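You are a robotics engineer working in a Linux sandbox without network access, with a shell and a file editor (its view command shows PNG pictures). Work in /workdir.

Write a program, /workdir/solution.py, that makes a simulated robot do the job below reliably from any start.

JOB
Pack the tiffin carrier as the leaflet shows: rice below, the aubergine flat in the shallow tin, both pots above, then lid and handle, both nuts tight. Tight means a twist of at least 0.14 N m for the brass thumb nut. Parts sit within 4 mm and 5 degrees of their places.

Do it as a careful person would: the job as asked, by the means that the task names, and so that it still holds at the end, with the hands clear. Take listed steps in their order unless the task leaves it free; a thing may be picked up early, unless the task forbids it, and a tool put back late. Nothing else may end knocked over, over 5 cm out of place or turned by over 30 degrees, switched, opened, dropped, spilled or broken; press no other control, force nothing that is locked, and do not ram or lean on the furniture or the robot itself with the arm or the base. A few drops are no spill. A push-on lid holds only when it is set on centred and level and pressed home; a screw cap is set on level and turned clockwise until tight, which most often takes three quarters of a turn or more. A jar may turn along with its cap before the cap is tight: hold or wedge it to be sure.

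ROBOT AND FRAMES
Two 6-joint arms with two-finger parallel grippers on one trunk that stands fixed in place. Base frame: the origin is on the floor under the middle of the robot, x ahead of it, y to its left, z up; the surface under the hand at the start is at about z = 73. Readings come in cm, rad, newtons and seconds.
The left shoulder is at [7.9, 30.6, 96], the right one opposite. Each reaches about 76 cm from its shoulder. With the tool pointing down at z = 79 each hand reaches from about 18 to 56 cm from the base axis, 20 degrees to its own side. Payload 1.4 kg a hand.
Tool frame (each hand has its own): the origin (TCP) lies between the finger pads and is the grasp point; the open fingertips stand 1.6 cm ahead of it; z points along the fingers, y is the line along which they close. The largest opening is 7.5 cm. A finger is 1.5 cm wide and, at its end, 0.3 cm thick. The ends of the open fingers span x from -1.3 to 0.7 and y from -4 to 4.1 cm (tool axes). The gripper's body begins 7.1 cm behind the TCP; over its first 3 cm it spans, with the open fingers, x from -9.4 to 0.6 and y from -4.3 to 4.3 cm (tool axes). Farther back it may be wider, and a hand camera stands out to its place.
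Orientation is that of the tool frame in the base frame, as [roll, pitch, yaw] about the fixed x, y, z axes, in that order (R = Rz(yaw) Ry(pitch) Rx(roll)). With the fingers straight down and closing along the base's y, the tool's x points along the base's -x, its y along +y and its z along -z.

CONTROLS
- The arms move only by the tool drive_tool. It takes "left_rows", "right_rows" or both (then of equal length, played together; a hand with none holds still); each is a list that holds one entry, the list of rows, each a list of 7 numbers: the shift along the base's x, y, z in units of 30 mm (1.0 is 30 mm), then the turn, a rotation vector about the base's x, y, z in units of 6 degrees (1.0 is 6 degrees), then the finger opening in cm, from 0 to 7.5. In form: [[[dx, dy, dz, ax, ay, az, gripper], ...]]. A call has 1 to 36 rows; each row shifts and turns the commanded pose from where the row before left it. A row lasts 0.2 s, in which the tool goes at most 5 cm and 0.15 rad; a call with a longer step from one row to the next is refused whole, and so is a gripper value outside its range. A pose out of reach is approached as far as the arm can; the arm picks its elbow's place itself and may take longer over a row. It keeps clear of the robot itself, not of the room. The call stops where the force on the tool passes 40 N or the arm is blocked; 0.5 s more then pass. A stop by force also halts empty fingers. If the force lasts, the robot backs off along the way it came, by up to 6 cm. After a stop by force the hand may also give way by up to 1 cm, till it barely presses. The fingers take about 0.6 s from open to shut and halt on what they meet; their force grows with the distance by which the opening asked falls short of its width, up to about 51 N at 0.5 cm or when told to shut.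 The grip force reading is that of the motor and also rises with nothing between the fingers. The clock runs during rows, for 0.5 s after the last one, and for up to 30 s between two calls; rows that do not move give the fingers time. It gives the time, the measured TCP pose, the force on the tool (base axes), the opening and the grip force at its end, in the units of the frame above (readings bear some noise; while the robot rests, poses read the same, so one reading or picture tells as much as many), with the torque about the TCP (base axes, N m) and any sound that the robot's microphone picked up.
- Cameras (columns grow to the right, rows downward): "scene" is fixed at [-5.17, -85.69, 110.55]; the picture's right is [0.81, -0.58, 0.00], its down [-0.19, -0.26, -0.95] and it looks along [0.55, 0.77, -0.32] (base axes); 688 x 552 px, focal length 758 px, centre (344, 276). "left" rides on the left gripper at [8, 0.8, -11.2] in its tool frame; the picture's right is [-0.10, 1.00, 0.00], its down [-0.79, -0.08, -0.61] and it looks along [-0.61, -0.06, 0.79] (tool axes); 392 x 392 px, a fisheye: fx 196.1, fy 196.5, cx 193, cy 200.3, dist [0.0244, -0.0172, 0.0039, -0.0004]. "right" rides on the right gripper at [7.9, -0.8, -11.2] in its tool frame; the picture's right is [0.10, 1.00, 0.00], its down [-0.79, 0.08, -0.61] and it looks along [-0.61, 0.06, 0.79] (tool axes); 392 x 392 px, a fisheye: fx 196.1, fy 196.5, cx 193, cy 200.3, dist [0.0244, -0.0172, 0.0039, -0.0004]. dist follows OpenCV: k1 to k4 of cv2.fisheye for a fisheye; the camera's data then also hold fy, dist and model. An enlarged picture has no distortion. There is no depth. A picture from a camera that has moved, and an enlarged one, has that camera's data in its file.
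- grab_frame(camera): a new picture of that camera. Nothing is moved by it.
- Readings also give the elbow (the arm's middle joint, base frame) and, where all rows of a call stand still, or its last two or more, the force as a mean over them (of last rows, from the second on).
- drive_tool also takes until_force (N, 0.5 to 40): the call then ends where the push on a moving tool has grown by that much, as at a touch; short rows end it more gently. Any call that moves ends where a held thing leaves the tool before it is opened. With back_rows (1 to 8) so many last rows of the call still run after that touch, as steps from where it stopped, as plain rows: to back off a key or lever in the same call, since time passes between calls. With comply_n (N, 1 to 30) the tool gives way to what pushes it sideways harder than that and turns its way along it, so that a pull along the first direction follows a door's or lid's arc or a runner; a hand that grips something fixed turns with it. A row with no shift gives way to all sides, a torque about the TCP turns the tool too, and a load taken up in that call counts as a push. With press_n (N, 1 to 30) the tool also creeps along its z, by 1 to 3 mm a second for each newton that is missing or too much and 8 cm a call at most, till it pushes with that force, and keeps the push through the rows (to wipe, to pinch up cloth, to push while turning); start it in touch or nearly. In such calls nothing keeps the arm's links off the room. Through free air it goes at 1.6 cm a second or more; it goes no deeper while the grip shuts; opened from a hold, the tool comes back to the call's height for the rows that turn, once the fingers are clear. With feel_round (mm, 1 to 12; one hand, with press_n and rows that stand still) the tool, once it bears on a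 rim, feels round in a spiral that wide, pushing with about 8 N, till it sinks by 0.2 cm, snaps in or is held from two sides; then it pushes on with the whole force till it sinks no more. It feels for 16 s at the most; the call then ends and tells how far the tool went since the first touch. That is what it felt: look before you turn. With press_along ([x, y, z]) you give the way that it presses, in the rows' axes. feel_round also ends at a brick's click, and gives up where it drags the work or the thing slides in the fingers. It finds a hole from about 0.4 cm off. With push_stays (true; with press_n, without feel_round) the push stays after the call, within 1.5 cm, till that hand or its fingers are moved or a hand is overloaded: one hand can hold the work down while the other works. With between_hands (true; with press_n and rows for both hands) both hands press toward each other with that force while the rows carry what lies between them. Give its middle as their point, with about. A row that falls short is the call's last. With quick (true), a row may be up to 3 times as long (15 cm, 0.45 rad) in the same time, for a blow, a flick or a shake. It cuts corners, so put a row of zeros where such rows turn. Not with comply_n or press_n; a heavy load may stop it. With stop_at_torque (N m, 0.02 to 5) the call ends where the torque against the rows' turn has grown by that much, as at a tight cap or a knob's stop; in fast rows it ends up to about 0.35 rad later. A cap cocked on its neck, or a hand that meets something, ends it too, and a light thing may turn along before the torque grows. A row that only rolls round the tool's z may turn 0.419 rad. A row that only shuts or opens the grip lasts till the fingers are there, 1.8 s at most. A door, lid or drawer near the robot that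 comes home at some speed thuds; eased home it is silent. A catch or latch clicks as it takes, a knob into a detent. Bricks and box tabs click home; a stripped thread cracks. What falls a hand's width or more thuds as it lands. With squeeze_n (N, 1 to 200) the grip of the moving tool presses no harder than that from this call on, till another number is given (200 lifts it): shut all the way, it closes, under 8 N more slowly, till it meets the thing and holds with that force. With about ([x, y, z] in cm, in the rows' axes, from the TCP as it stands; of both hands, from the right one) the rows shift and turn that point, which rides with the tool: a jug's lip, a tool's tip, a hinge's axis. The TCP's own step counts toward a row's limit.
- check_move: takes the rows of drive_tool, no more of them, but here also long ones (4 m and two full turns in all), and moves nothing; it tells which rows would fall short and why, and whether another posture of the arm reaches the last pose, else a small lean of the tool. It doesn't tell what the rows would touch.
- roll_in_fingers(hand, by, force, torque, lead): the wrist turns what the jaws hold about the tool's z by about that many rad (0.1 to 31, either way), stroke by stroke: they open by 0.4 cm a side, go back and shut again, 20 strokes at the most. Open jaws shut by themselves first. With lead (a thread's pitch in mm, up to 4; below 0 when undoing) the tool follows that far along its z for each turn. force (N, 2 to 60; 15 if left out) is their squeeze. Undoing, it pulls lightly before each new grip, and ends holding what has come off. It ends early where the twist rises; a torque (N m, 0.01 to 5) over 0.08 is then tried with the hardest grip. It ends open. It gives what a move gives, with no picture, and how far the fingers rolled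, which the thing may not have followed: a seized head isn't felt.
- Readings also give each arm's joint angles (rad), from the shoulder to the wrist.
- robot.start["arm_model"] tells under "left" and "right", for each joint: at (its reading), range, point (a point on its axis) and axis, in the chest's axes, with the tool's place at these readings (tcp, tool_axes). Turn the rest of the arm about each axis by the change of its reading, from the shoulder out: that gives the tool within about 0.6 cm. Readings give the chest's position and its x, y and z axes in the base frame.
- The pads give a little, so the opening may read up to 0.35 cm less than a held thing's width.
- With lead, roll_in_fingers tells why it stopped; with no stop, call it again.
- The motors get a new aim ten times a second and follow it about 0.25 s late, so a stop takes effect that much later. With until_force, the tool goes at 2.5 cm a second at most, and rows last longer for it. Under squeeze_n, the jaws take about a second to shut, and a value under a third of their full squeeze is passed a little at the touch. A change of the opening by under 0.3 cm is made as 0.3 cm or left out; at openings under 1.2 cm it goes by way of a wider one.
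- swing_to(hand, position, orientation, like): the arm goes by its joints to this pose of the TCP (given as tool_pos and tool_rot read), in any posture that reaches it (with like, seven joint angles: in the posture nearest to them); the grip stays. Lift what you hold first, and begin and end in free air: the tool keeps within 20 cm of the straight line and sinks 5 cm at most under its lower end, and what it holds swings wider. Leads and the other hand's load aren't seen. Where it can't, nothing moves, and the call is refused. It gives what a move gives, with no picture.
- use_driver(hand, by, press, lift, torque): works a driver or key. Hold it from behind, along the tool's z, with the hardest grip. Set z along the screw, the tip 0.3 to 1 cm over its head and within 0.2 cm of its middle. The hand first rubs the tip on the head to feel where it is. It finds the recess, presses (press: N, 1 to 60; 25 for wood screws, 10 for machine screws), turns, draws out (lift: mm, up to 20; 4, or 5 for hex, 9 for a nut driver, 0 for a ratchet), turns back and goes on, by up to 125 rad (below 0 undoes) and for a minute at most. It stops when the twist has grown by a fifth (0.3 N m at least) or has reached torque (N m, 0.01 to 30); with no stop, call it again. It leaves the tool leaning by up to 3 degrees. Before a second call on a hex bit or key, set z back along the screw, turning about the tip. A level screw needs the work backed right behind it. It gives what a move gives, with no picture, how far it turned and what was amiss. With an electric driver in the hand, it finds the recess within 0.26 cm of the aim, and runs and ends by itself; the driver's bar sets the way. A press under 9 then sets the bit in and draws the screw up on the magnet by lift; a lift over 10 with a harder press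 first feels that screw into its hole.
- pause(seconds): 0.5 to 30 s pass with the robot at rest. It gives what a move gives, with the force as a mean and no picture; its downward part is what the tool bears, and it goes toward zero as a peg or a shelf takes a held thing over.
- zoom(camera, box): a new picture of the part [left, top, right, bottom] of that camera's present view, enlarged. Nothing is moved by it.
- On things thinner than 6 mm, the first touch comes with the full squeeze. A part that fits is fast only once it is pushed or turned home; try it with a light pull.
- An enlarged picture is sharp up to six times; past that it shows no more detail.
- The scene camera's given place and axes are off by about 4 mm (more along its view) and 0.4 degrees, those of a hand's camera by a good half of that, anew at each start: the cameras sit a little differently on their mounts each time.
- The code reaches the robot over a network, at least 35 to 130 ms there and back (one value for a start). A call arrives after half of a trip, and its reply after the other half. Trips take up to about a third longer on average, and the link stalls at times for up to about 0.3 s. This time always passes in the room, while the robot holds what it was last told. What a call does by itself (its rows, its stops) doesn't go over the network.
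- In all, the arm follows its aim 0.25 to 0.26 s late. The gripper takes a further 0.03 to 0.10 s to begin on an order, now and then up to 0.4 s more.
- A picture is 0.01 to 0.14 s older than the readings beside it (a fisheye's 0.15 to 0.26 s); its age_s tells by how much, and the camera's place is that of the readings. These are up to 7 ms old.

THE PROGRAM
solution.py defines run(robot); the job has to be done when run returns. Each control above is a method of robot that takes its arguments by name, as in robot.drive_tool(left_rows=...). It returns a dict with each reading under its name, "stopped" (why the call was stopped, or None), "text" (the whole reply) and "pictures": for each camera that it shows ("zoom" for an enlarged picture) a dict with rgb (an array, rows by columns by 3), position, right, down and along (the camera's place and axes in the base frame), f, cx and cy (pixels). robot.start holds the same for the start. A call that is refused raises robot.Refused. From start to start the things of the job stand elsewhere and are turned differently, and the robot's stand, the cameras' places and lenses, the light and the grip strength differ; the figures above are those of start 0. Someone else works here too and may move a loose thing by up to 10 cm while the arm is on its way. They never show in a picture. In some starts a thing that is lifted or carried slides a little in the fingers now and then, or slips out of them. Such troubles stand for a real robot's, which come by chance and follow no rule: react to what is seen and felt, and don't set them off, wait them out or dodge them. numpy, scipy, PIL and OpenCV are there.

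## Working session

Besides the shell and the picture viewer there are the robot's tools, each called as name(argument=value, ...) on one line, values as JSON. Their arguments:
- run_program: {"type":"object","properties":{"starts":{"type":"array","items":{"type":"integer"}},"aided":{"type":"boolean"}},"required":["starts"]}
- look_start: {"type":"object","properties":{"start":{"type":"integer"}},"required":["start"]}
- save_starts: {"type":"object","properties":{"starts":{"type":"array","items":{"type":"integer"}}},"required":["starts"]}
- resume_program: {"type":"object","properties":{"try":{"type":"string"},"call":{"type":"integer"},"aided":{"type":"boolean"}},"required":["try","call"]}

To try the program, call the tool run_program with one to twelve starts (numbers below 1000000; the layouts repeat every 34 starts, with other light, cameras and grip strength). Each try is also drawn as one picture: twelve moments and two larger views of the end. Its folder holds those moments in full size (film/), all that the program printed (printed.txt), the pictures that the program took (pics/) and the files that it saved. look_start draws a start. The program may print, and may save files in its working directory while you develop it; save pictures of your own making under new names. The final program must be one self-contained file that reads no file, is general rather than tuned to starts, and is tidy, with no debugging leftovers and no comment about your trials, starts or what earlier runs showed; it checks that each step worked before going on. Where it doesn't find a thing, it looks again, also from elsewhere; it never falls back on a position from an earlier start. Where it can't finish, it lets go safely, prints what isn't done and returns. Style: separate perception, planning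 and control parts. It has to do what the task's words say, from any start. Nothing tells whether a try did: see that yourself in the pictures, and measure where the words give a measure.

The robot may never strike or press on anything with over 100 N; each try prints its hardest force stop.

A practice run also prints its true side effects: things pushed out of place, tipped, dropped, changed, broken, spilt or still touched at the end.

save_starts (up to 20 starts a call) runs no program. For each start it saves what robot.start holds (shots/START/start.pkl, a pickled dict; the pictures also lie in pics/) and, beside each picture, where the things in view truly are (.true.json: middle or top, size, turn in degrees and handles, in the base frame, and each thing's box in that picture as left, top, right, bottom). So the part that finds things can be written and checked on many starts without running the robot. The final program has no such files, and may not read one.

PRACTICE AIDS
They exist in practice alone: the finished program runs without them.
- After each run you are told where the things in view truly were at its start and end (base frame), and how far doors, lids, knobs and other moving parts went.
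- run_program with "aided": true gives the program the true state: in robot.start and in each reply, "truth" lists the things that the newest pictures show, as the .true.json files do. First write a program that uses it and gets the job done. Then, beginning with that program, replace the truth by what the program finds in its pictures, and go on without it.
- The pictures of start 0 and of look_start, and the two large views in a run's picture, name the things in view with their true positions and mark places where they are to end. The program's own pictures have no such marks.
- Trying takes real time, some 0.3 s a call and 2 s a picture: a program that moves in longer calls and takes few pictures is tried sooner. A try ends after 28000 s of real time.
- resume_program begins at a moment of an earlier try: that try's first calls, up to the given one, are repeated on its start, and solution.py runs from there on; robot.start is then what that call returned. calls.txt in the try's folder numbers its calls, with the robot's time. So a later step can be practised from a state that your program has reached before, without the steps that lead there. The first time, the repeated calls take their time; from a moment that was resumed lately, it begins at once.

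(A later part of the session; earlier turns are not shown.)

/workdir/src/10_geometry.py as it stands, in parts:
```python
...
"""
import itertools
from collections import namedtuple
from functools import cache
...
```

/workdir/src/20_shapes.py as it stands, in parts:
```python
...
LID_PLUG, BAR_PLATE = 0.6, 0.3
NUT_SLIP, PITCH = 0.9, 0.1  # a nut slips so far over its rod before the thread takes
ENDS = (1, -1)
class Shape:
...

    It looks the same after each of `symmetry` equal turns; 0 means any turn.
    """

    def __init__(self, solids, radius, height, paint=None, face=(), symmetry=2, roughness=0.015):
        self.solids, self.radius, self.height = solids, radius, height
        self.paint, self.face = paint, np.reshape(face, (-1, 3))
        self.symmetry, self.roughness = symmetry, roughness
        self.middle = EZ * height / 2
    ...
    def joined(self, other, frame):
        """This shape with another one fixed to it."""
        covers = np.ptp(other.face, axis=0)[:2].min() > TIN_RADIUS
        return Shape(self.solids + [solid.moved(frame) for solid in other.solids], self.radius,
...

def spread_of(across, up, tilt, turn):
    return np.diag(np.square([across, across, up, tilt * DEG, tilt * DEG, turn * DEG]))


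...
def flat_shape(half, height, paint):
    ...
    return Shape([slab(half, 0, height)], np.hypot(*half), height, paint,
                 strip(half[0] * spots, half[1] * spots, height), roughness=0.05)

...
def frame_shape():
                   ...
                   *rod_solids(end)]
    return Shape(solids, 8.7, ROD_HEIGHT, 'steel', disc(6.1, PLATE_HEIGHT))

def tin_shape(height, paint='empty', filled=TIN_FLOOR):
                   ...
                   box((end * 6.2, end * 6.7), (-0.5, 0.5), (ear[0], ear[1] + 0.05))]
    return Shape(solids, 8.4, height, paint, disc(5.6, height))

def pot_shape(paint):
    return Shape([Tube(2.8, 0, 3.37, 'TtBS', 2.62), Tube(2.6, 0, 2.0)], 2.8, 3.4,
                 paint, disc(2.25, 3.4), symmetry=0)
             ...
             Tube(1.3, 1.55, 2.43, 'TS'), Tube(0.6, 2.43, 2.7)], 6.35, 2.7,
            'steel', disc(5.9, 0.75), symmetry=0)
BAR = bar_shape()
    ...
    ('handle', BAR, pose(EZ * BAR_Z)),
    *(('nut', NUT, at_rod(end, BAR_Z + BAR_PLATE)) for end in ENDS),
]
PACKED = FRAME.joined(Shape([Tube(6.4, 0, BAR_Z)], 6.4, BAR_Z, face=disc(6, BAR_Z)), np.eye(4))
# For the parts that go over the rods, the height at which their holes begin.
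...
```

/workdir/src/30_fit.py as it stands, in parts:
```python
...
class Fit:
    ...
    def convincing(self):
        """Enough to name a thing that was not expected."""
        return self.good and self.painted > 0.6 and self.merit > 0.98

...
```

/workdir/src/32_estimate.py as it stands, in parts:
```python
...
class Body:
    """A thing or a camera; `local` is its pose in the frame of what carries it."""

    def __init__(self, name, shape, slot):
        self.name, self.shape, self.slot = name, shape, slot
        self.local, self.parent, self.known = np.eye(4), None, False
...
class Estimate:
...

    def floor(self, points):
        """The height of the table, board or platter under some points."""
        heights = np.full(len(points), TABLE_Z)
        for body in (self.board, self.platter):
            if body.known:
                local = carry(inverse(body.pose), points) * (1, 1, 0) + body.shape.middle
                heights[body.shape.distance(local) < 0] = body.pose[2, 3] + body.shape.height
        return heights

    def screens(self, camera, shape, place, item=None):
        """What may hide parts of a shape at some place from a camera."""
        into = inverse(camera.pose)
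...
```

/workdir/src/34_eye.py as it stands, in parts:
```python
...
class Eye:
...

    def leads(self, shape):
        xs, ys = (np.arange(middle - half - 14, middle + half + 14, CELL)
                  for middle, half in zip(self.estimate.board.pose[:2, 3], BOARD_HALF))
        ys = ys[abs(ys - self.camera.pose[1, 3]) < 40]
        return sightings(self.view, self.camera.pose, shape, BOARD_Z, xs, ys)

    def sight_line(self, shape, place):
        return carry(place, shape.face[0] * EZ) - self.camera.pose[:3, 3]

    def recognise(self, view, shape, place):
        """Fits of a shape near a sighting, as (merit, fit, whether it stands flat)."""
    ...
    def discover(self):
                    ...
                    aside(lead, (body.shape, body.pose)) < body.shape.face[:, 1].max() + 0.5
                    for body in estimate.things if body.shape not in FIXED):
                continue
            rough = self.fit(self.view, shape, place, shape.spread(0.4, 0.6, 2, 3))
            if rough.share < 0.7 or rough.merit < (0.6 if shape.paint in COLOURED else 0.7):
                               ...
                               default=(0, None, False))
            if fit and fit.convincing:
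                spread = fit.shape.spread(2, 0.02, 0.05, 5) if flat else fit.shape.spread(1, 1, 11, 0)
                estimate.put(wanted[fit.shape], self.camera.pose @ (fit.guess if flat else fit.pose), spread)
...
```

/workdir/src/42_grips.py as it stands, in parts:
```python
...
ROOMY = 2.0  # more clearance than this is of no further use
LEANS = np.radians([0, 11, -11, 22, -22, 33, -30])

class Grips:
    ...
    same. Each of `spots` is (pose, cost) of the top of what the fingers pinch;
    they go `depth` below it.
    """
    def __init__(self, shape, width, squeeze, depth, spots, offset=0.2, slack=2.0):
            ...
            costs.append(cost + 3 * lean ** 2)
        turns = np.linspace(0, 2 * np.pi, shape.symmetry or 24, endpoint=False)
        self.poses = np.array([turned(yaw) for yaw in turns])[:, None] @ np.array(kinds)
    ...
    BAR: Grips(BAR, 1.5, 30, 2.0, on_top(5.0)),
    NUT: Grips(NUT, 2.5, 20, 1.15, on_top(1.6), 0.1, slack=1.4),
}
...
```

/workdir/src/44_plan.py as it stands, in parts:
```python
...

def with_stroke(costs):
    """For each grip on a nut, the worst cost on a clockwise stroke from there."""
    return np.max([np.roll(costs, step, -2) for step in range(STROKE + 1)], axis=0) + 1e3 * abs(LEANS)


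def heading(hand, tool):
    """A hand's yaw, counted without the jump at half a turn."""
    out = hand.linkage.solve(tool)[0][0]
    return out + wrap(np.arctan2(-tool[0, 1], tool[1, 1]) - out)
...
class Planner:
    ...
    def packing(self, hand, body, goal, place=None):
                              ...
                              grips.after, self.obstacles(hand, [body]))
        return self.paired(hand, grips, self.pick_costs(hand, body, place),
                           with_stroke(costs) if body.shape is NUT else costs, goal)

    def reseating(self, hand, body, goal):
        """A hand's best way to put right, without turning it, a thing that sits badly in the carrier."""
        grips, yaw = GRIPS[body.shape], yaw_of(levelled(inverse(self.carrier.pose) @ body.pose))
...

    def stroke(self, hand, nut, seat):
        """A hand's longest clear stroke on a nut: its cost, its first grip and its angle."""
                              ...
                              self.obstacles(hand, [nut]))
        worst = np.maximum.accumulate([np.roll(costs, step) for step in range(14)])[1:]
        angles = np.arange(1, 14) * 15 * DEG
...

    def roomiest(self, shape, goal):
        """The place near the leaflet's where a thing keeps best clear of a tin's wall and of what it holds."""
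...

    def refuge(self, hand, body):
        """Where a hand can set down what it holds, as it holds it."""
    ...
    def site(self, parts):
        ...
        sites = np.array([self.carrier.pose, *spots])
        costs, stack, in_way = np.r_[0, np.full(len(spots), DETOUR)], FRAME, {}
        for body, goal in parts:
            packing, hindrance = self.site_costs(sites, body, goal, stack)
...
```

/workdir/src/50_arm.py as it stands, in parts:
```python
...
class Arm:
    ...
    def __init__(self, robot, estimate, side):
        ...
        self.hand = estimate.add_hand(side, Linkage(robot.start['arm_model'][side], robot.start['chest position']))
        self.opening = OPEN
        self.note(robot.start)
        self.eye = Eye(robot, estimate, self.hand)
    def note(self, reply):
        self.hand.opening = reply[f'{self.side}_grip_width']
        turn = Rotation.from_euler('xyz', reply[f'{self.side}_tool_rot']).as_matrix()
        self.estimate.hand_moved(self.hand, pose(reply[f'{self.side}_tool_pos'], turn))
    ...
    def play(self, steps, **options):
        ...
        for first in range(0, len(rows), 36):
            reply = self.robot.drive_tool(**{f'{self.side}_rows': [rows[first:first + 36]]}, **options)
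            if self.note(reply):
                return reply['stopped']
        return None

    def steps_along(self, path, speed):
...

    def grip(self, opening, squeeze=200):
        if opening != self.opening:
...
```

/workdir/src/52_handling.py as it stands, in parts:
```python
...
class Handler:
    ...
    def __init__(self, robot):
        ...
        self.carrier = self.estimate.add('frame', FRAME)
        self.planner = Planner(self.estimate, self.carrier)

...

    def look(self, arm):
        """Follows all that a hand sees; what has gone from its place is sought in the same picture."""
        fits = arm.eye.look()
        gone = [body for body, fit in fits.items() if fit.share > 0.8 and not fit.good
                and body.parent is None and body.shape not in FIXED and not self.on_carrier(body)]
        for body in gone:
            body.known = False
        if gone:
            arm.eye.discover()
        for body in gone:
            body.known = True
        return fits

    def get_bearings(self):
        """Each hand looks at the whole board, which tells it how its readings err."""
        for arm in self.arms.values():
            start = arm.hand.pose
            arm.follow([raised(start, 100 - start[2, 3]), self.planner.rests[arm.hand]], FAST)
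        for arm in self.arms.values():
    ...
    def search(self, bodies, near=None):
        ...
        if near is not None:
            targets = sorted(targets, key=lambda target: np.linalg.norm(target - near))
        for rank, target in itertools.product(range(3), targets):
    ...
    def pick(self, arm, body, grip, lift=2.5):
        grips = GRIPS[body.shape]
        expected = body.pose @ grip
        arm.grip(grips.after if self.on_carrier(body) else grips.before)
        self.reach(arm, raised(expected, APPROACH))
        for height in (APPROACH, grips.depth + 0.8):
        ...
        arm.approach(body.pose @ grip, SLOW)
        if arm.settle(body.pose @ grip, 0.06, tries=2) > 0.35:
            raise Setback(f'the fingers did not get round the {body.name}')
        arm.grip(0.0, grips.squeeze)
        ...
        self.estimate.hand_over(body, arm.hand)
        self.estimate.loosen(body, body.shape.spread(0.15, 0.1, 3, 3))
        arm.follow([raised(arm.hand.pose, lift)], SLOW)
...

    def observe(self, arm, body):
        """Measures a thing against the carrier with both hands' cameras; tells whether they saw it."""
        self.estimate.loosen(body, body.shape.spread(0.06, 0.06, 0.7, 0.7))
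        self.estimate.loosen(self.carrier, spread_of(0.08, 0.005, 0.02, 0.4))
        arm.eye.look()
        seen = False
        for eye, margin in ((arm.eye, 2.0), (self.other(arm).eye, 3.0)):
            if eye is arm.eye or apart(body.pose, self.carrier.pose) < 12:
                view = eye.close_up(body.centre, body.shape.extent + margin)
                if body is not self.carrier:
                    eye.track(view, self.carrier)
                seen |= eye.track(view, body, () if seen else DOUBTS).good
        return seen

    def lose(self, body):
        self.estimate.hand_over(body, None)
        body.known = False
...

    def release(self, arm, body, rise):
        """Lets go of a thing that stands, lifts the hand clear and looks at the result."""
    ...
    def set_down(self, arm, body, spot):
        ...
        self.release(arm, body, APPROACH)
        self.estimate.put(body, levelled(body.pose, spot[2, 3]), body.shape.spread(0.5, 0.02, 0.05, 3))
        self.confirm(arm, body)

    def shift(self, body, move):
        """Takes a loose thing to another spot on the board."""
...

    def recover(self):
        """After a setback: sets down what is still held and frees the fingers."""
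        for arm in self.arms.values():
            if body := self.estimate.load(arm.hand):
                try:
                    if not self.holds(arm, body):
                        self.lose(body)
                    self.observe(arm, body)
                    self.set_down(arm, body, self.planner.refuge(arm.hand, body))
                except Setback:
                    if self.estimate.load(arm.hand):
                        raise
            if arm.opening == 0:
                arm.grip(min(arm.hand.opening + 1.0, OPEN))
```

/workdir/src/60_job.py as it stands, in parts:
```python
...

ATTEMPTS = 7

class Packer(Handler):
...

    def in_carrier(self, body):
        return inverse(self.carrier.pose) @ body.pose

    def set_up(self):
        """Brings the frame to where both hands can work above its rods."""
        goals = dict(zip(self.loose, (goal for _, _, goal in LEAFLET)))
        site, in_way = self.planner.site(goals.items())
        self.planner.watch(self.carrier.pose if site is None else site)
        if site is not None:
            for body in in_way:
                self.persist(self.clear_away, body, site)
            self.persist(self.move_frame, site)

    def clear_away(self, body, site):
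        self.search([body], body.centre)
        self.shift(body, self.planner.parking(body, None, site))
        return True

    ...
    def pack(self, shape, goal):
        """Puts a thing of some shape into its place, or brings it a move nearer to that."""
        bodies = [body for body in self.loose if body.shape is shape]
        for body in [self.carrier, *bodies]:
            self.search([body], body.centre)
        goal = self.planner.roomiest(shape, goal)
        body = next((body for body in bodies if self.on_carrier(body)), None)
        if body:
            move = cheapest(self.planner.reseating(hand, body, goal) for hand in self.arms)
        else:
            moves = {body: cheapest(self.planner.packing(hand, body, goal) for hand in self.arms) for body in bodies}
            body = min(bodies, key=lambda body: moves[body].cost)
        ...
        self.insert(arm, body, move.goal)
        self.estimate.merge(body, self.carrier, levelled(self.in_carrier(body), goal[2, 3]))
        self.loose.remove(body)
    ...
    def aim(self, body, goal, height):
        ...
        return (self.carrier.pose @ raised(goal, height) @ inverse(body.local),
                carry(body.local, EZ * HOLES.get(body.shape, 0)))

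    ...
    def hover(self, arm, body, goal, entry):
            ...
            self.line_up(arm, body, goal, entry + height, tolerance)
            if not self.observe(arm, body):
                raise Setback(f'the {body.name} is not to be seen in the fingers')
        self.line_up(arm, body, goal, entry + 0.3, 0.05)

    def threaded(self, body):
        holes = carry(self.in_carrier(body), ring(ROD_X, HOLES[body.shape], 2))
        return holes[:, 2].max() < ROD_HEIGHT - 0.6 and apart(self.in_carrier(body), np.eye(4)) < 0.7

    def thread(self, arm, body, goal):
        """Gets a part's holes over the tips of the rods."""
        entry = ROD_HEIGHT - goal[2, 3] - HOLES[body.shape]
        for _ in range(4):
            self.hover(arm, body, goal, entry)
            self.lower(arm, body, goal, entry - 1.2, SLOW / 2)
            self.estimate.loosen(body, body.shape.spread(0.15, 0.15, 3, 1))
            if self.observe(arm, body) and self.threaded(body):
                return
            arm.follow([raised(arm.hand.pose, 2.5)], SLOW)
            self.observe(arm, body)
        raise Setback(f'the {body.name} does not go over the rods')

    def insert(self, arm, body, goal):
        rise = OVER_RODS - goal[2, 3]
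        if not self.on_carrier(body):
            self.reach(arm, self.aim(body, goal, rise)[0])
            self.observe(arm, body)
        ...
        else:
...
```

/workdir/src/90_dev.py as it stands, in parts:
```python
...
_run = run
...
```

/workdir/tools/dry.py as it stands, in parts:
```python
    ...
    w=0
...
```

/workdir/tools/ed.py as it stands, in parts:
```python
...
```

View /workdir/pics/m2.jpg

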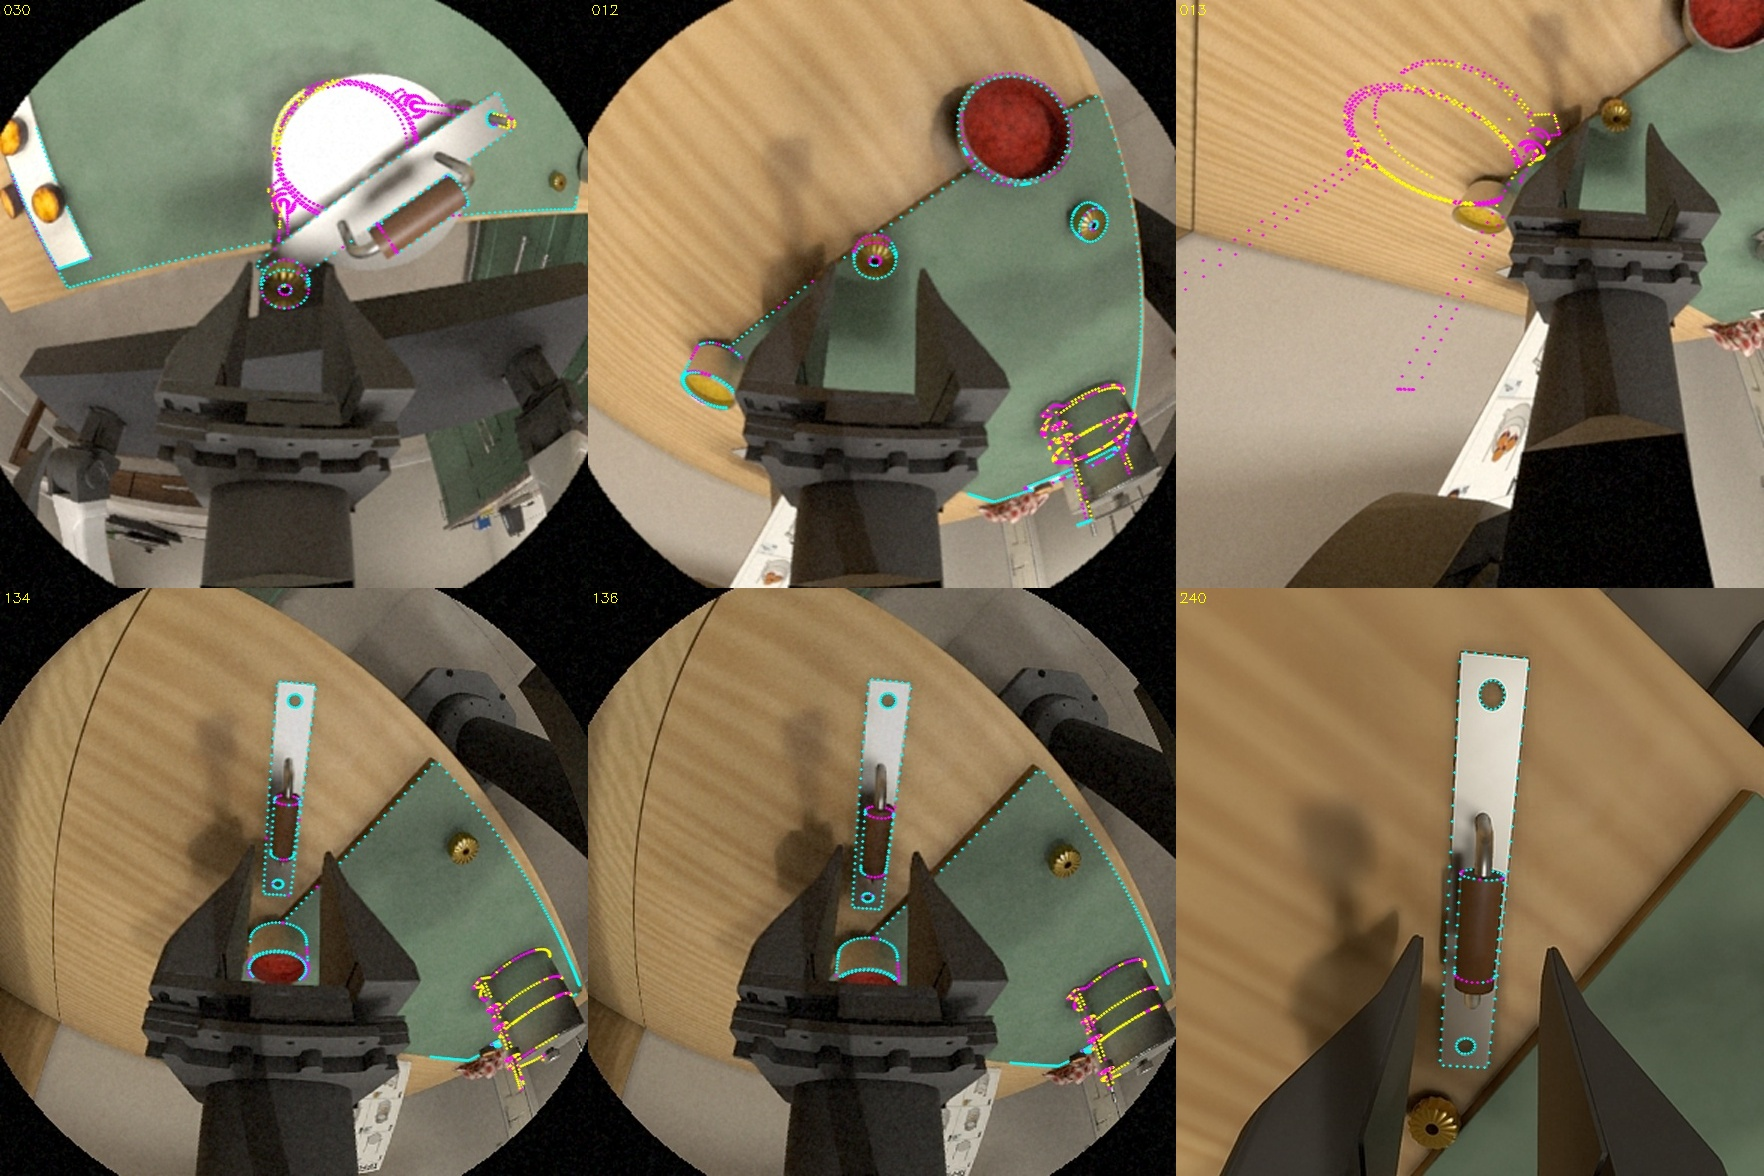

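```bash
cd /workdir; cp -r src /tmp/src_before; cat > /tmp/e.py <<'E'
import sys,re;sys.path.insert(0,'/workdir/tools')
from ed import *
S='src/20_shapes.py'
sub(S,"NUT_SLIP, PITCH = 0.9, 0.1  # a nut slips so far over its rod before the thread takes",
"NUT_SLIP, NUT_HOME, PITCH = 0.9, 1.5, 0.1  # below a rod's tip: where the thread takes a nut, and where it ends")
sub(S,'''    It looks the same after each of `symmetry` equal turns; 0 means any turn.
    """

    def __init__(self, solids, radius, height, paint=None, face=(), symmetry=2, roughness=0.015):
        self.solids, self.radius, self.height = solids, radius, height
''','''    It looks the same after each of `symmetry` equal turns; 0 means any turn.
    `floor` is the height at which other things may lie on it or in it.
    """

    def __init__(self, solids, radius, height, paint=None, face=(), symmetry=2, roughness=0.015, floor=None):
        self.solids, self.radius, self.height, self.floor = solids, radius, height, floor
''')
span(S,"        covers = np.ptp","\n\ndef spread_of",'''        face, floor = (carry(frame, other.face), frame[2, 3] + other.floor) if other.floor else (self.face, self.floor)
        return Shape(self.solids + [solid.moved(frame) for solid in other.solids], self.radius,
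                     max(self.height, frame[2, 3] + other.height), 'any', face, floor=floor)
''')
sub(S,"height), roughness=0.05)","height), roughness=0.05, floor=height)")
sub(S,"disc(6.1, PLATE_HEIGHT))","disc(6.1, PLATE_HEIGHT), floor=PLATE_HEIGHT)")
sub(S,"disc(5.6, height))","disc(5.6, height), floor=filled)")
sub(S,"disc(5.9, 0.75), symmetry=0)","disc(5.9, 0.75), symmetry=0, floor=0.75)")
sub(S,"[Tube(2.8, 0, 3.37, 'TtBS', 2.62), Tube(2.6, 0, 2.0)], 2.8, 3.4,","[Tube(P.get('po',2.8), 0, P.get('ph',3.37), P.get('pe','tBS'), P.get('pi',2.62)), Tube(2.6, 0, 2.0)], 2.8, 3.4,")
sub(S,"at_rod(end, BAR_Z + BAR_PLATE)","at_rod(end, ROD_HEIGHT - NUT_SLIP)")
span(S,"PACKED = ",None,'''PACKED = FRAME.joined(Shape([Tube(6.4, 0, BAR_Z)], 6.4, BAR_Z), np.eye(4))
# For the parts that go over the rods, the points at which their holes begin.
HOLES = {NUT: np.zeros((1, 3)), BAR: ring(ROD_X, 0, 2),
         **{tin: ring(ROD_X, tin.height - EAR_BOTTOM, 2) for tin in (RICE_TIN, SHALLOW_TIN, DEEP_TIN)}}


''')
S='src/32_estimate.py'
sub(S,'''`local` is its pose in the frame of what carries it."""''','''`local` is its pose in the frame of what carries it.

    Its `kind` is the shape that it had before other parts were joined to it.
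    """''')
sub(S,"self.name, self.shape, self.slot = name, shape, slot","self.name, self.shape, self.kind, self.slot = name, shape, shape, slot")
span(S,"    def floor(self","    def screens",'''    def floor(self, points):
        """The height of the table, or of what stands on it, under some points."""
        heights = np.full(len(points), TABLE_Z)
        for body in self.things:
            if body.shape.floor and body.parent is None:
                local = carry(inverse(levelled(body.pose)), points) * (1, 1, 0) + EZ * (body.shape.floor - 0.05)
                level = body.pose[2, 3] + body.shape.floor
                heights = np.maximum(heights, level * (body.shape.distance(local) < 0))
        return heights

''')
S='src/34_eye.py'
span(S,"    def leads(self","    def sight_line",'''    def leads(self, shape):
        """Sightings of a shape on and round the board, and of a small one also on what stands high."""
        xs, ys = (np.arange(middle - half - 18, middle + half + 18, CELL)
                  for middle, half in zip(self.estimate.board.pose[:2, 3], BOARD_HALF))
        areas = [(BOARD_Z, xs, ys[abs(ys - self.camera.pose[1, 3]) < 40])]
        areas += [(body.pose[2, 3] + body.shape.floor, *body.pose[:2, 3:] + np.arange(-9, 9, CELL))
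                  for body in self.estimate.things if shape.paint in COLOURED and (body.shape.floor or 0) > 2]
        return [lead for area in areas for lead in sightings(self.view, self.camera.pose, shape, *area)]

''')
sub(S,'''                    for body in estimate.things if body.shape not in FIXED):
                continue''','''                    for body in estimate.things
                    if body.shape not in FIXED and not (body.shape.floor and shape.paint in COLOURED)):
                continue''')
sub(S,"            if fit and fit.convincing:\n","            if fit and fit.convincing and estimate.vacant(carry(self.camera.pose @ fit.pose, fit.shape.middle)):\n")
sub('src/32_estimate.py',"    def screens(",'''    def vacant(self, point):
        return all(body.shape.distance(carry(inverse(body.pose), point)) > 0
                   for body in self.things if body.shape not in FIXED)

    def screens(''')
sub('src/30_fit.py',"return self.good and self.painted > 0.6 and self.merit > 0.98","return self.good and self.painted > 0.6 and self.merit > (1.05 if self.shape.paint == 'any' else 0.98)")
S='src/42_grips.py'
sub(S,"LEANS = np.radians([0, 11, -11, 22, -22, 33, -30])","LEANS = (0, 11, -11, 22, -22, 33, -30)\nFALLEN_LEANS = (60, -46, 150, -136)  # for a nut that lies on its side or its head")
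span(S,"    they go `depth` below it.","        turns = np.linspace",'''    they go `depth` below it. They open to between `narrow` and `wide`.
    """

    def __init__(self, shape, width, squeeze, depth, spots, offset=0.2, slack=1.4, leans=LEANS):
        self.width, self.squeeze, self.depth = width, squeeze, depth
        self.narrow, self.wide = width + slack, min(width + 2.0, OPEN)
        tip, *corners, _ = FINGER[0]
        kinds, costs = [], []
        for (spot, cost), lean in itertools.product(spots, np.radians(leans)):
            tool = hand_pose((0, 0, 0), 0, lean) @ pose((offset, 0, depth / 2 - tip))
            lowest = carry(tool, [(x, 0, tip) for x in corners])[:, 2].min()
            kinds.append(spot @ raised(tool, -depth - min(lowest, -0.2)))
            costs.append(cost + 3 * lean ** 2)
''')
sub(S,"0.1, slack=1.4),","0.1, leans=LEANS + FALLEN_LEANS),")
S='src/44_plan.py'
f='/workdir/'+S;s=open(f).read();s=s.replace('grips.before','grips.narrow').replace('.after','.narrow').replace('GRIPS[body.shape]','GRIPS[body.kind]');open(f,'w').write(s)
span(S,"def with_stroke","def heading",'''def with_stroke(costs):
    """For each upright grip on a nut, the worst cost on a clockwise stroke from there."""
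    worst = np.max([np.roll(costs, step, -2) for step in range(STROKE + 1)], axis=0)
    worst[..., 1:] = np.inf
    return worst


''')
span(S,"        return self.paired(hand, grips, self.pick_costs(hand, body, place),","\n    def reseating","        return self.paired(hand, grips, self.pick_costs(hand, body, place), costs, goal)\n")
span(S,"    def stroke(self","        worst = np.maximum.acc",'''    def stroke(self, hand, nut):
        """A hand's best stroke on a nut; the move's grip is where it begins, its goal the angle."""
        grips = GRIPS[NUT].poses[:, 0]
        costs = descent_costs(hand, nut.pose @ grips, 2.5, GRIPS[NUT].wide, self.obstacles(hand, [nut]))
''')
sub(S,"    def roomiest(",'''    def opening(self, hand, body, tool):
        """The opening that leaves the fingers as clear of a thing as of what stands round it."""
        grips, obstacles = GRIPS[body.kind], self.obstacles(hand, [body])

        def gaps(opening):
            centres, radii = arm_balls(hand, raised(tool, (0, 1.5, 3)), opening)
            return np.min([clearance(centres[..., None, :], radii[:, None], *other) for other in obstacles], axis=0)

        shut = gaps(grips.width) - 0.1
        return next((opening for opening in np.arange(grips.wide, grips.narrow, -0.1)
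                     if (gaps(opening) > shut.clip(max=0.4 * (opening - grips.width))).all()), grips.narrow)

    def roomiest(''')
sub(S,"    def refuge(",'''    def righting(self, nut):
        """The best way to tip a fallen nut by a quarter turn; it drops through the last degrees."""
        tipped = pose(rotation=rot(EY * max(tilt_of(nut.pose) - 73 * DEG, 0)))
        tipped = raised(tipped, -carry(tipped, NUT.skin())[:, 2].min())
        spots = [spot @ turned(yaw) @ tipped for spot in self.parking_spots(nut) for yaw in np.arange(12) * np.pi / 6]
        return cheapest(move for hand in self.estimate.hands
                        for move in self.setting_down(hand, nut, spots, self.pick_costs(hand, nut)))

    def refuge(''')
sub(S,"        costs, stack, in_way = np.r_[0, np.full(len(spots), DETOUR)], FRAME, {}\n",
"        stack, in_way = self.carrier.shape, {}\n        costs = np.r_[0, np.full(len(spots), DETOUR if stack is FRAME else 6 * DETOUR)]\n")
S='src/50_arm.py'
sub(S,"        self.opening = OPEN\n","        self.opening, self.torque = OPEN, 0.0\n")
sub(S,"        turn = Rotation.from_euler","        self.torque = reply[f'{self.side}_wrist_torque'][2]\n        turn = Rotation.from_euler")
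sub(S,'''            reply = self.robot.drive_tool(**{f'{self.side}_rows': [rows[first:first + 36]]}, **options)
''','''            try:
                reply = self.robot.drive_tool(**{f'{self.side}_rows': [rows[first:first + 36]]}, **options)
            except self.robot.Refused as refusal:
                return str(refusal)
''')
sub(S,"    def grip(self",'''    def feel_in(self):
        """Presses lightly down and feels round until what is held sinks in."""
        down = -self.hand.reading[:3, :3] @ self.hand.pose[2, :3]
        self.play([STILL] * 5, press_n=5, press_along=down.tolist(), feel_round=5)

    def grip(self''')
S='src/52_handling.py'
f='/workdir/'+S;s=open(f).read();s=s.replace('GRIPS[body.shape]','GRIPS[body.kind]');open(f,'w').write(s)
span(S,"    def look(self","    def get_bearings",'''    def look(self, arm):
        """Follows all that a hand sees; what has gone from its place is sought in the same picture."""
        fits = arm.eye.look()
        self.seek(arm, [body for body, fit in fits.items() if fit.share > 0.8 and not fit.good
                        and body.parent is None and body.shape not in FIXED and not self.on_carrier(body)])
        return fits

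    @staticmethod
    def seek(arm, bodies):
        """Searches a hand's last picture for some things; those not found keep their places."""
        for body in bodies:
            body.known = False
        if bodies:
            arm.eye.discover()
        for body in bodies:
            body.known = True

''')
sub(S,"            targets = sorted(targets, key=lambda target: np.linalg.norm(target - near))",
"            near = np.r_[near[:2], self.estimate.floor([near]) + 1]\n            targets = sorted([near, *targets], key=lambda target: np.linalg.norm(target - near))")
sub(S,'''        arm.grip(grips.after if self.on_carrier(body) else grips.before)
''','''        arm.grip(self.planner.opening(arm.hand, body, expected))
''')
sub(S,'''        if arm.settle(body.pose @ grip, 0.06, tries=2) > 0.35:
''','''        blocked = arm.miss(body.pose @ grip, TCP)[0][2] < -1.0
        if blocked or all(arm.settle(body.pose @ grip, tolerance, tries=2) > 0.35 for tolerance in (0.08, 0.25)):
''')
sub(S,"body.shape.spread(0.15, 0.1, 3, 3))","body.shape.spread(0.15, 0.1, 1 if body.shape is NUT else 3, 3))")
span(S,"    def observe(self","    def lose",'''    def observe(self, arm, body):
        """Measures a thing against the carrier with both hands' cameras; tells whether they saw it."""
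        carrier = self.carrier
        self.estimate.loosen(body, body.shape.spread(0.06, 0.06, 0.3 if body.shape is NUT else 0.7, 0.7))
        self.estimate.loosen(carrier, spread_of(0.08, 0.005, 0.02, 0.4))
        near = body is not carrier and apart(body.pose, carrier.pose) < 12
        fits, seen = [fit for other, fit in arm.eye.look().items() if other is carrier], False
        for eye, margin in [(arm.eye, 2.0), (self.other(arm).eye, 3.0)][:1 + near]:
            view = eye.close_up(body.centre, body.shape.extent + margin)
            fits += [eye.track(view, part) for part in self.estimate.things
                     if carrier in (part, part.parent) and part is not body]
            seen |= eye.track(view, body, () if seen else DOUBTS).good
        self.carrier_seen = not near or any(fit.good for fit in fits)
        return seen

''')
sub(S,"        self.planner = Planner(","        self.carrier_seen = True\n        self.planner = Planner(")
sub(S,"        arm.grip(GRIPS[body.kind].after)","        arm.grip(self.planner.opening(arm.hand, body, arm.hand.pose))")
span(S,"        self.estimate.put(body, levelled(body.pose, spot","    def shift(",'''        if tilt_of(spot) > 5 * DEG:
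            body.known = False
        else:
            self.estimate.put(body, levelled(body.pose, spot[2, 3]), body.shape.spread(0.5, 0.02, 0.05, 3))
            self.confirm(arm, body)

''')
span(S,"    def recover(self",None,'''    def recover(self):
        """After a setback: sets down what is still held and frees the fingers."""
        carrier_lost = not self.carrier_seen
        for arm in self.arms.values():
            if carrier_lost and not self.estimate.load(arm.hand):
                arm.eye.snap()
                self.seek(arm, [self.carrier])
        for arm in self.arms.values():
            if body := self.estimate.load(arm.hand):
                if self.holds(arm, body):
                    self.observe(arm, body)
                    self.set_down(arm, body, self.planner.refuge(arm.hand, body))
                else:
                    self.estimate.hand_over(body, None)
                    body.known = False
            if arm.opening == 0:
                arm.grip(min(arm.hand.opening + 1.4, OPEN))
                arm.follow([raised(arm.hand.pose, 3)], SLOW)
        self.carrier.known &= not carrier_lost
        self.carrier_seen = True


''')
span(S,"    def lose(self","    def release","")
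S='src/60_job.py'
span(S,"ATTEMPTS = 7","    def in_carrier",'''ATTEMPTS = 8
STROKES = 30
STROKE_SPEED, LAST_STEP = 0.25, 0.05  # rad a row
TIGHT = 0.22  # N m; what the job asks for, and a margin for the rough reading


class Packer(Handler):
    """Goes through the leaflet's steps and checks each."""

    def __init__(self, robot):
        super().__init__(robot)
        self.loose = [self.estimate.add(name, shape) for name, shape, _ in LEAFLET]
        self.packed = []
        self.site = None

    def persist(self, step, *arguments):
        """Repeats a step until it reports that it is done."""
        setback = None
        for _ in range(ATTEMPTS):
            try:
                if setback:
                    self.recover()
                if step(*arguments):
                    return
            except Setback as error:
                setback = error
                print(f'Trying again: {setback}')
        raise setback or Setback('it took too many moves')

''')
span(S,"    def set_up(self","    def clear_away",'''    def set_up(self):
        """Brings the frame to where both hands can work above its rods, unless it is there."""
        self.search([self.carrier], self.carrier.centre)
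        if self.site is not None and apart(self.site, self.carrier.pose) < 3:
            return
        site, in_way = self.planner.site(zip(self.loose, (goal for _, _, goal in LEAFLET[len(self.packed):])))
        self.planner.watch(self.carrier.pose if site is None else site)
        if site is not None:
            for body in in_way:
                self.persist(self.clear_away, body, site)
            self.persist(self.move_frame, site)
        self.site = self.carrier.pose

''')
span(S,"        bodies = [body for body in self.loose if","        goal = self.planner.roomiest",'''        bodies = [body for body in self.loose if body.shape is shape]
        for body in bodies:
            self.search([body], body.centre)
        self.set_up()
        for body in bodies:
            if shape is NUT and tilt_of(body.pose) > 65 * DEG:
                self.shift(body, self.planner.righting(body))
                return False
''')
span(S,"        self.estimate.merge(body","    def aim",'''        if shape is NUT:
            self.estimate.put(body, goal, NUT.spread(0.02, 0.1, 0.1, 0), self.carrier)
        elif shape is BAR:
            self.estimate.hand_over(body, self.carrier)
        else:
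            self.estimate.merge(body, self.carrier, levelled(self.in_carrier(body), goal[2, 3]))
        self.loose.remove(body)
        self.packed.append(body)
        return True

''')
sub(S,"carry(body.local, EZ * HOLES.get(body.shape, 0)))","carry(body.local, np.mean(HOLES.get(body.shape, [TCP]), axis=0)))")
span(S,"            if not self.observe(arm, body):\n                raise Setback(f'the {body.name} is not to be seen",None,'''            if not self.observe(arm, body):
                raise Setback(f'the {body.name} is not to be seen in the fingers')
        self.line_up(arm, body, goal, entry + 0.3, 0.1 if body.shape is NUT else 0.05)

    def threaded(self, body):
        x, y, z = carry(self.in_carrier(body), HOLES[body.shape]).T
        return z.max() < ROD_HEIGHT - 0.55 and np.hypot(abs(x) - ROD_X, y).max() < 0.6

    def thread(self, arm, body, goal):
        """Gets a part's holes over the tips of the rods."""
        entry = ROD_HEIGHT - goal[2, 3] - HOLES[body.shape][0, 2]
        for _ in range(4):
            self.hover(arm, body, goal, entry)
            if body.shape is NUT:
                arm.feel_in()
            else:
                self.lower(arm, body, goal, entry - 1.2, SLOW / 2)
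                self.estimate.loosen(body, body.shape.spread(0.15, 0.15, 3, 1))
            if self.observe(arm, body) and self.threaded(body):
                return
            arm.follow([raised(arm.hand.pose, 2.5)], SLOW)
            self.observe(arm, body)
        raise Setback(f'the {body.name} does not go over the rods')

    def insert(self, arm, body, goal):
        """Brings a held part into its place, lets go and checks how it sits."""
        rise = OVER_RODS - goal[2, 3]
        from_afar = apart(self.in_carrier(body), goal) > 1.5
        if from_afar:
            self.reach(arm, self.aim(body, goal, rise)[0])
        self.observe(arm, body)
        if not self.carrier_seen:
            raise Setback('the frame is not where it was')
        if from_afar:
            self.line_up(arm, body, goal, rise - 0.3, 0.3)
        if body.shape not in HOLES:
            self.hover(arm, body, goal, self.carrier.shape.face[0, 2] - goal[2, 3])
        elif not self.threaded(body):
            self.thread(arm, body, goal)
        if self.in_carrier(body)[2, 3] > goal[2, 3] + 2:
            self.lower(arm, body, goal, 0.9, 1.5 * SLOW)
            self.observe(arm, body)
        if body.shape is not NUT:
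            self.line_up(arm, body, goal, 0.5, 0.1)
            self.lower(arm, body, goal, -0.15, SLOW / 2)
        self.release(arm, body, max(rise, 3))
        self.estimate.loosen(self.carrier, spread_of(0.2, 0.005, 0.02, 1))
        self.estimate.loosen(body, body.shape.spread(0.2, 0.2, 2, 1))
        body.known = self.observe(arm, body)
        if not (body.known and self.sits(body, goal)):
            raise Setback(f'the {body.name} does not sit right')

    def sits(self, body, goal):
        place = self.in_carrier(body)
        if body.shape is NUT:
            return self.threaded(body)
        return (apart(place, goal) < (0.7 if body.shape is ROUND else 0.38)
                and -0.7 < place[2, 3] - goal[2, 3] < 0.35 and tilt_of(place) < (7 if body.shape is ROUND else 4) * DEG)

    def screw_down(self, nut):
        """Runs a nut down its rod, stroke by stroke, and tightens it."""
        self.search([self.carrier], self.carrier.centre)
        move, grips = cheapest(self.planner.stroke(hand, nut) for hand in self.arms), GRIPS[NUT]
        if not np.isfinite(move.cost):
            raise Setback('the nut is out of reach')
        arm, idling, home, tight = self.arms[move.hand], [0.08], False, False
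        arm.grip(grips.wide)
        self.reach(arm, raised(nut.pose @ move.grip, 2.5))
        if not self.observe(arm, nut):
            raise Setback('the nut is not to be seen')
        arm.settle(raised(nut.pose @ move.grip, 1.7), 0.3)
        for _ in range(STROKES):
            arm.settle(nut.pose @ move.grip, 0.15, carry(inverse(move.grip), EZ), 0, 4)
            arm.grip(0.0, 200 if home else grips.squeeze)
            if not self.holds(arm, nut):
                raise Setback('the fingers missed the nut')
            start = heading(arm.hand, arm.hand.pose)
            if home:
                home = tight = self.tighten(arm, nut, move.goal, np.median(idling))
            else:
                home = arm.swivel(nut.pose, move.goal, STROKE_SPEED, stop_at_torque=0.12)
                idling += [] if home else [arm.torque]
            angle = start - heading(arm.hand, arm.hand.pose)
            nut.local[2, 3] = max(nut.local[2, 3] - PITCH * angle / (2 * np.pi), ROD_HEIGHT - NUT_HOME)
            arm.grip(grips.wide)
            self.estimate.loosen(self.carrier, spread_of(0.2, 0.005, 0.02, 1.5))
            if tight:
                break
            if home:
                self.estimate.loosen(self.carrier, spread_of(0.6, 0.005, 0.02, 5))
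                arm.eye.look()
            arm.swivel(nut.pose, -angle, STROKE_SPEED)
            arm.eye.look()
        arm.follow([raised(arm.hand.pose, 3)], SLOW, rest=3)
        self.estimate.loosen(nut, NUT.spread(0.01, 0.3, 0.1, 0))
        if not (tight and self.observe(arm, nut) and nut.local[2, 3] < ROD_HEIGHT - NUT_HOME + 0.35):
            raise Setback('the nut is not tight')
        return True

    def tighten(self, arm, nut, angle, idling):
        """Turns a nut on in small steps until it resists, or takes the whole carrier along."""
        yaw, torques = yaw_of(self.carrier.pose), [0.0]
        for _ in range(int(angle / LAST_STEP)):
            arm.swivel(nut.pose, LAST_STEP, LAST_STEP)
            torques.append(arm.torque - idling)
            if min(torques[-2:]) > TIGHT:
                return True
            if len(torques) % 4 == 0:
                self.estimate.loosen(self.carrier, spread_of(0.5, 0.005, 0.02, 4))
                arm.eye.look()
                if wrap(yaw - yaw_of(self.carrier.pose)) > 5 * DEG:
                    return True
        return False

    def stand_clear(self):
        for arm in self.arms.values():
            self.rest(arm)
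        return True

    def give_up(self):
        """Sets down what is held, as far as that can be done, and takes the hands away."""
        with contextlib.suppress(Setback):
            self.persist(lambda: self.recover() or self.stand_clear())


def run(robot):
    packer = Packer(robot)
    to_do = [name for name, _, _ in LEAFLET]
    try:
        packer.get_bearings()
        packer.search([packer.carrier, *packer.loose])
        for _, shape, goal in LEAFLET:
            packer.persist(packer.pack, shape, goal)
            if shape is NUT:
                packer.persist(packer.screw_down, packer.packed[-1])
            to_do.pop(0)
        packer.persist(packer.stand_clear)
        print('The carrier is packed, and both nuts are tight.')
    except Setback as setback:
        packer.give_up()
        print(f'Gave up ({setback}). Not done: {", ".join(to_do) or "taking the hands away"}.')
''')
sub('src/10_geometry.py','import itertools\n','import contextlib\nimport itertools\n')
sub('src/60_job.py',"self.estimate.put(body, goal, NUT.spread","self.estimate.put(body, goal.copy(), NUT.spread")
# dev hooks
S='src/90_dev.py'
span(S,"def _unmerge",None,'''def _unmerge(pk):
    for b in pk.estimate.bodies:
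        if not hasattr(b, 'kind'): b.kind = FRAME if b is pk.carrier else b.shape
    if not hasattr(pk.carrier.shape, 'floor'): pk.carrier.shape.floor = pk.carrier.shape.face[0, 2] - 2.7
    if not hasattr(pk, 'packed'): pk.packed = [0] * (12 - len(pk.loose)); pk.site = pk.carrier.pose; pk.carrier_seen = True
    return pk
def _sw(r, a, ax, an, sp, **k):
    D.truth = D.last.get('truth') or D.truth; n = D.pk.packed[-1]; t, f = _true(n), _true(D.pk.carrier)
    l(f'sw{an:.2f} T{a.torque:.2f}', t and f"y{t['yaw']:.0f} z{t['centre'][2]}", f and f"F{f['yaw']:.0f}")
_wrap(Arm, 'swivel', post=_sw)
_wrap(Arm, 'feel_in', post=lambda r, a: l([q[-30:] for q in D.last['text'].split('\\n') if 'first touch' in q]))
_wrap(Planner, 'opening', post=lambda r, *a: l(f'open{r:.1f}'))
''')
sub(S,"_wrap(Packer, 'persist', _save)","_wrap(Packer, 'persist', _save)\n_wrap(Packer, 'recover', lambda s: _save(s, s.recover))")
sub('tools/dry.py',"s.r['stopped']=None\n","s.r['stopped']=None\n                if k.get('feel_round'):s.r[side+'_tool_pos']=T[:3,3]-1.2*EZ;s.k=0\n                if k.get('stop_at_torque'):s.k+=1;s.r['stopped']='torque' if s.k>3 else None\n                s.r[side+'_wrist_torque']=[0,0,.4*(s.k>3)]\n")
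sub('tools/dry.py',"    w=0\n","    w=k=0\n")
sub('tools/dry.py',"GRIPS[b.shape]","GRIPS[b.kind]")
sub('tools/dry.py',"            if t['tilt'] and t['tilt']<60:","            if t['tilt']:")
E
python /tmp/e.py && cd tools && cat > /tmp/c2.py <<'E'
import sys;sys.path.insert(0,'/workdir/tools')
from calsh import *
for a in [(10,25,412,6),(10,25,458,7),(10,20,409,6),(10,20,461,7)]:print(a);replay(*a,show='obs|UNS|SETB')
for k,sh in (('dal',DAL_POT),('chutney',CHUTNEY_POT)):
    tune([f for f in G if f.shape is sh],lambda:pot_shape(k),dict(ph=3.37,pi=2.62),.04,2)
E
(timeout 500 python /tmp/c2.py | sed 's/ sd\[[^]]*\]//') & (timeout 500 python dry.py 0 8 12 2>&1 | tail -20); wait
```

```text
(10, 25, 412, 6)
Trying again: there is no clear way
Trying again: there is no clear way
Trying again: there is no clear way
Trying again: there is no clear way
Gave up (there is no clear way). Not done: nut, nut.
| 436s 208c 244p 
8 site (32, -6, 120) ['lid'] lid:r0/0.0 > fram:l11/0.0 > rice:l22/1.9 shal:l22/1.7 aube:l-11/3.6 aube:l-11/4.3 Trying again: there is no clear way
Trying again: there is no clear way
Trying again: there is no clear way
Trying again: there is no clear way
Trying again: there is no clear way
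Trying again: there is no clear way
Trying again: there is no clear way
Trying again: there is no clear way
Gave up (there is no clear way). Not done: aubergine round, deep tin, dal pot, chutney pot, lid, handle, nut, nut.
| 223s 100c 108p 
12 site (34, 1, 90) [] fram:l22/0.0 > rice:l11/1.7 shal:l11/1.5 aube:l22/2.9 aube:l-11/3.7 aube:l11/3.6 deep:r11/1.5 dal :r33/3.0 chut:r11/2.5 lid:r11/1.5 hand:l22/1.4 nut:r0/1.8 Trying again: the nut is not tight
nut:r22/2.3 Trying again: the nut is not tight
The carrier is packed, and both nuts are tight.
| 600s 283c 293p Traceback (most recent call last):
  File "/workdir/src/50_arm.py", line 37, in play
    reply = self.robot.drive_tool(**{f'{self.side}_rows': [rows[first:first + 36]]}, **options)
  File "/workdir/tools/replay.py", line 28, in drive_tool
    if ch and not sd:raise End
                     ^^^^^^^^^
replay.End

During handling of the above exception, another exception occurred:

Traceback (most recent call last):
  File "/tmp/c2.py", line 3, in <module>
    for a in [(10,25,412,6),(10,25,458,7),(10,20,409,6),(10,20,461,7)]:print(a);replay(*a,show='obs|UNS|SETB')
                                                                                ~~~~~~^^^^^^^^^^^^^^^^^^^^^^^^
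  File "/workdir/tools/replay.py", line 48, in replay
    try:pk.pack(*LEAFLET[index][1:])
        ~~~~~~~^^^^^^^^^^^^^^^^^^^^^
  File "/workdir/src/60_job.py", line 88, in pack
    self.insert(arm, body, move.goal)
    ~~~~~~~~~~~^^^^^^^^^^^^^^^^^^^^^^
  File "<string>", line 42, in g
  File "/workdir/src/60_job.py", line 161, in insert
    self.release(arm, body, max(rise, 3))
    ~~~~~~~~~~~~^^^^^^^^^^^^^^^^^^^^^^^^^
  File "<string>", line 42, in g
  File "/workdir/src/52_handling.py", line 157, in release
    arm.grip(self.planner.opening(arm.hand, body, arm.hand.pose))
    ~~~~~~~~^^^^^^^^^^^^^^^^^^^^^^^^^^^^^^^^^^^^^^^^^^^^^^^^^^^^^
  File "<string>", line 42, in g
  File "/workdir/src/50_arm.py", line 110, in grip
    self.play([STILL] * 2, squeeze_n=squeeze)
    ~~~~~~~~~^^^^^^^^^^^^^^^^^^^^^^^^^^^^^^^^
  File "/workdir/src/50_arm.py", line 38, in play
    except self.robot.Refused as refusal:
           ^^^^^^^^^^^^^^^^^^
AttributeError: 'Replay' object has no attribute 'Refused'
```

```bash
cd /workdir/tools; python - <<'E'
from ed import *
sub('tools/replay.py',"class Replay:\n","class Replay:\n    class Refused(Exception):pass\n")
sub('tools/dry.py',"s.k>3 else","s.k>12 else");sub('tools/dry.py',"(s.k>3)","(s.k>12)")
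sub('tools/dry.py',"wrapm(Planner,'route',lambda *a:0);","""def rt(r,s,h,e):
    if r is None:print('NOWAY',h.side,[(p[:3,3].round(1),round(heading(h,p)/DEG),round(np.arcsin(-p[2,0])/DEG),h.linkage.solve(p)[0].round(2),h.room(p).round(2)) for p in (h.pose,e)]);pickle.dump((s,h,e),open('/tmp/noway.pkl','wb')) if 0 else 0;raise SystemExit
wrapm(Planner,'route',rt);""")
sub('tools/dry.py',";run(m)\n","\n    try:run(m)\n    except SystemExit:pass\n")
E
(timeout 500 python /tmp/c2.py | sed 's/ sd\[[^]]*\]//' > /tmp/o1) & (timeout 500 python dry.py 0 8 17 28 2>&1 | tail -20); wait; cat /tmp/o1
```

```text
17 site (32, -4, 120) ['handle'] hand:l0/0.0 > fram:r22/0.0 > rice:l11/1.8 shal:l11/1.5 aube:l-11/3.5 aube:l-11/4.1 aube:l11/3.6 deep:r11/1.4 Trying again: no grip suits the dal pot
Trying again: no grip suits the dal pot
Trying again: no grip suits the dal pot
Trying again: no grip suits the dal pot
Trying again: no grip suits the dal pot
Trying again: no grip suits the dal pot
Trying again: no grip suits the dal pot
Trying again: no grip suits the dal pot
Gave up (no grip suits the dal pot). Not done: dal pot, chutney pot, lid, handle, nut, nut.
| 290s 135c 151p 
28 site (31, 7, 60) [] fram:l11/0.0 > rice:l11/1.8 shal:l0/1.8 aube:l22/3.3 aube:l0/3.3 aube:l11/4.0 deep:r22/1.4 dal :r33/2.8 chut:r11/2.4 lid:l11/1.5 Trying again: no grip suits the handle
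Trying again: no grip suits the handle
Trying again: no grip suits the handle
Trying again: no grip suits the handle
Trying again: no grip suits the handle
Trying again: no grip suits the handle
Trying again: no grip suits the handle
Trying again: no grip suits the handle
Gave up (no grip suits the handle). Not done: handle, nut, nut.
| 350s 167c 196p 
(10, 25, 412, 6)
[c428 p192] obs dal rel [-2.63 0.13 18.76] ax[ 0.2 -0.6] TRUE [-2.39 0.13 19. ] t1
[c435 p195] obs dal rel [-2.86 -0.01 13.97] ax[-0.3 0.2] TRUE [-2.7 -0.04 14.2 ] t1
[c443 p198] obs dal rel [-2.8 -0.06 13.56] ax[-0.3 0.1] TRUE [-2.61 -0.1 13.8 ] t0
(10, 25, 458, 7)
[c475 p211] obs chutney rel [ 3.08 0.02 18.47] ax[1.1 0.4] TRUE [ 3.09 -0.08 18.3 ] t1
[c480 p214] obs chutney rel [ 3.08 0.17 14.4 ] ax[1.3 0.1] TRUE [ 3.06 0.08 14.2 ] t0
[c486 p217] obs chutney rel [ 3.27 0.14 13.81] ax[ 1.3 -0.3] TRUE [ 3.28 0.08 13.7 ] t0
(10, 20, 409, 6)
[c428 p191] obs dal rel [-3.22 0.12 19.01] ax[ 0.9 -0.9] TRUE [-3.35 0.12 19.21] t1
[c434 p194] obs dal rel [-3.11 0.04 14.2 ] ax[ 0.7 -0.5] TRUE [-3.19 0.01 14.3 ] t1
[c443 p197] obs dal rel [-3.05 0.08 13.42] ax[ 0.6 -0.6] TRUE [-3.13 0.1 13.51] t1
(10, 20, 461, 7)
[c478 p210] obs chutney rel [ 2.83 -0.1 18.94] ax[ 1. -0.3] TRUE [ 2.92 -0.12 19.1 ] t1
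[c484 p213] obs chutney rel [ 3.14 0.15 14.59] ax[-0. -0.1] TRUE [ 3.11 0.14 14.59] t0
[c490 p216] obs chutney rel [ 2.93 0.15 13.58] ax[ 2.5 -1.6] TRUE [ 2.91 0.15 13.49] t1
12 0.6974465778806715
0.745 {'ph': 3.29, 'pi': 2.58}
0.759 {'ph': 3.27, 'pi': 2.58}
12 0.7583205452368785
0.76 {'ph': 3.33, 'pi': 2.62}
0.77 {'ph': 3.33, 'pi': 2.64}
```

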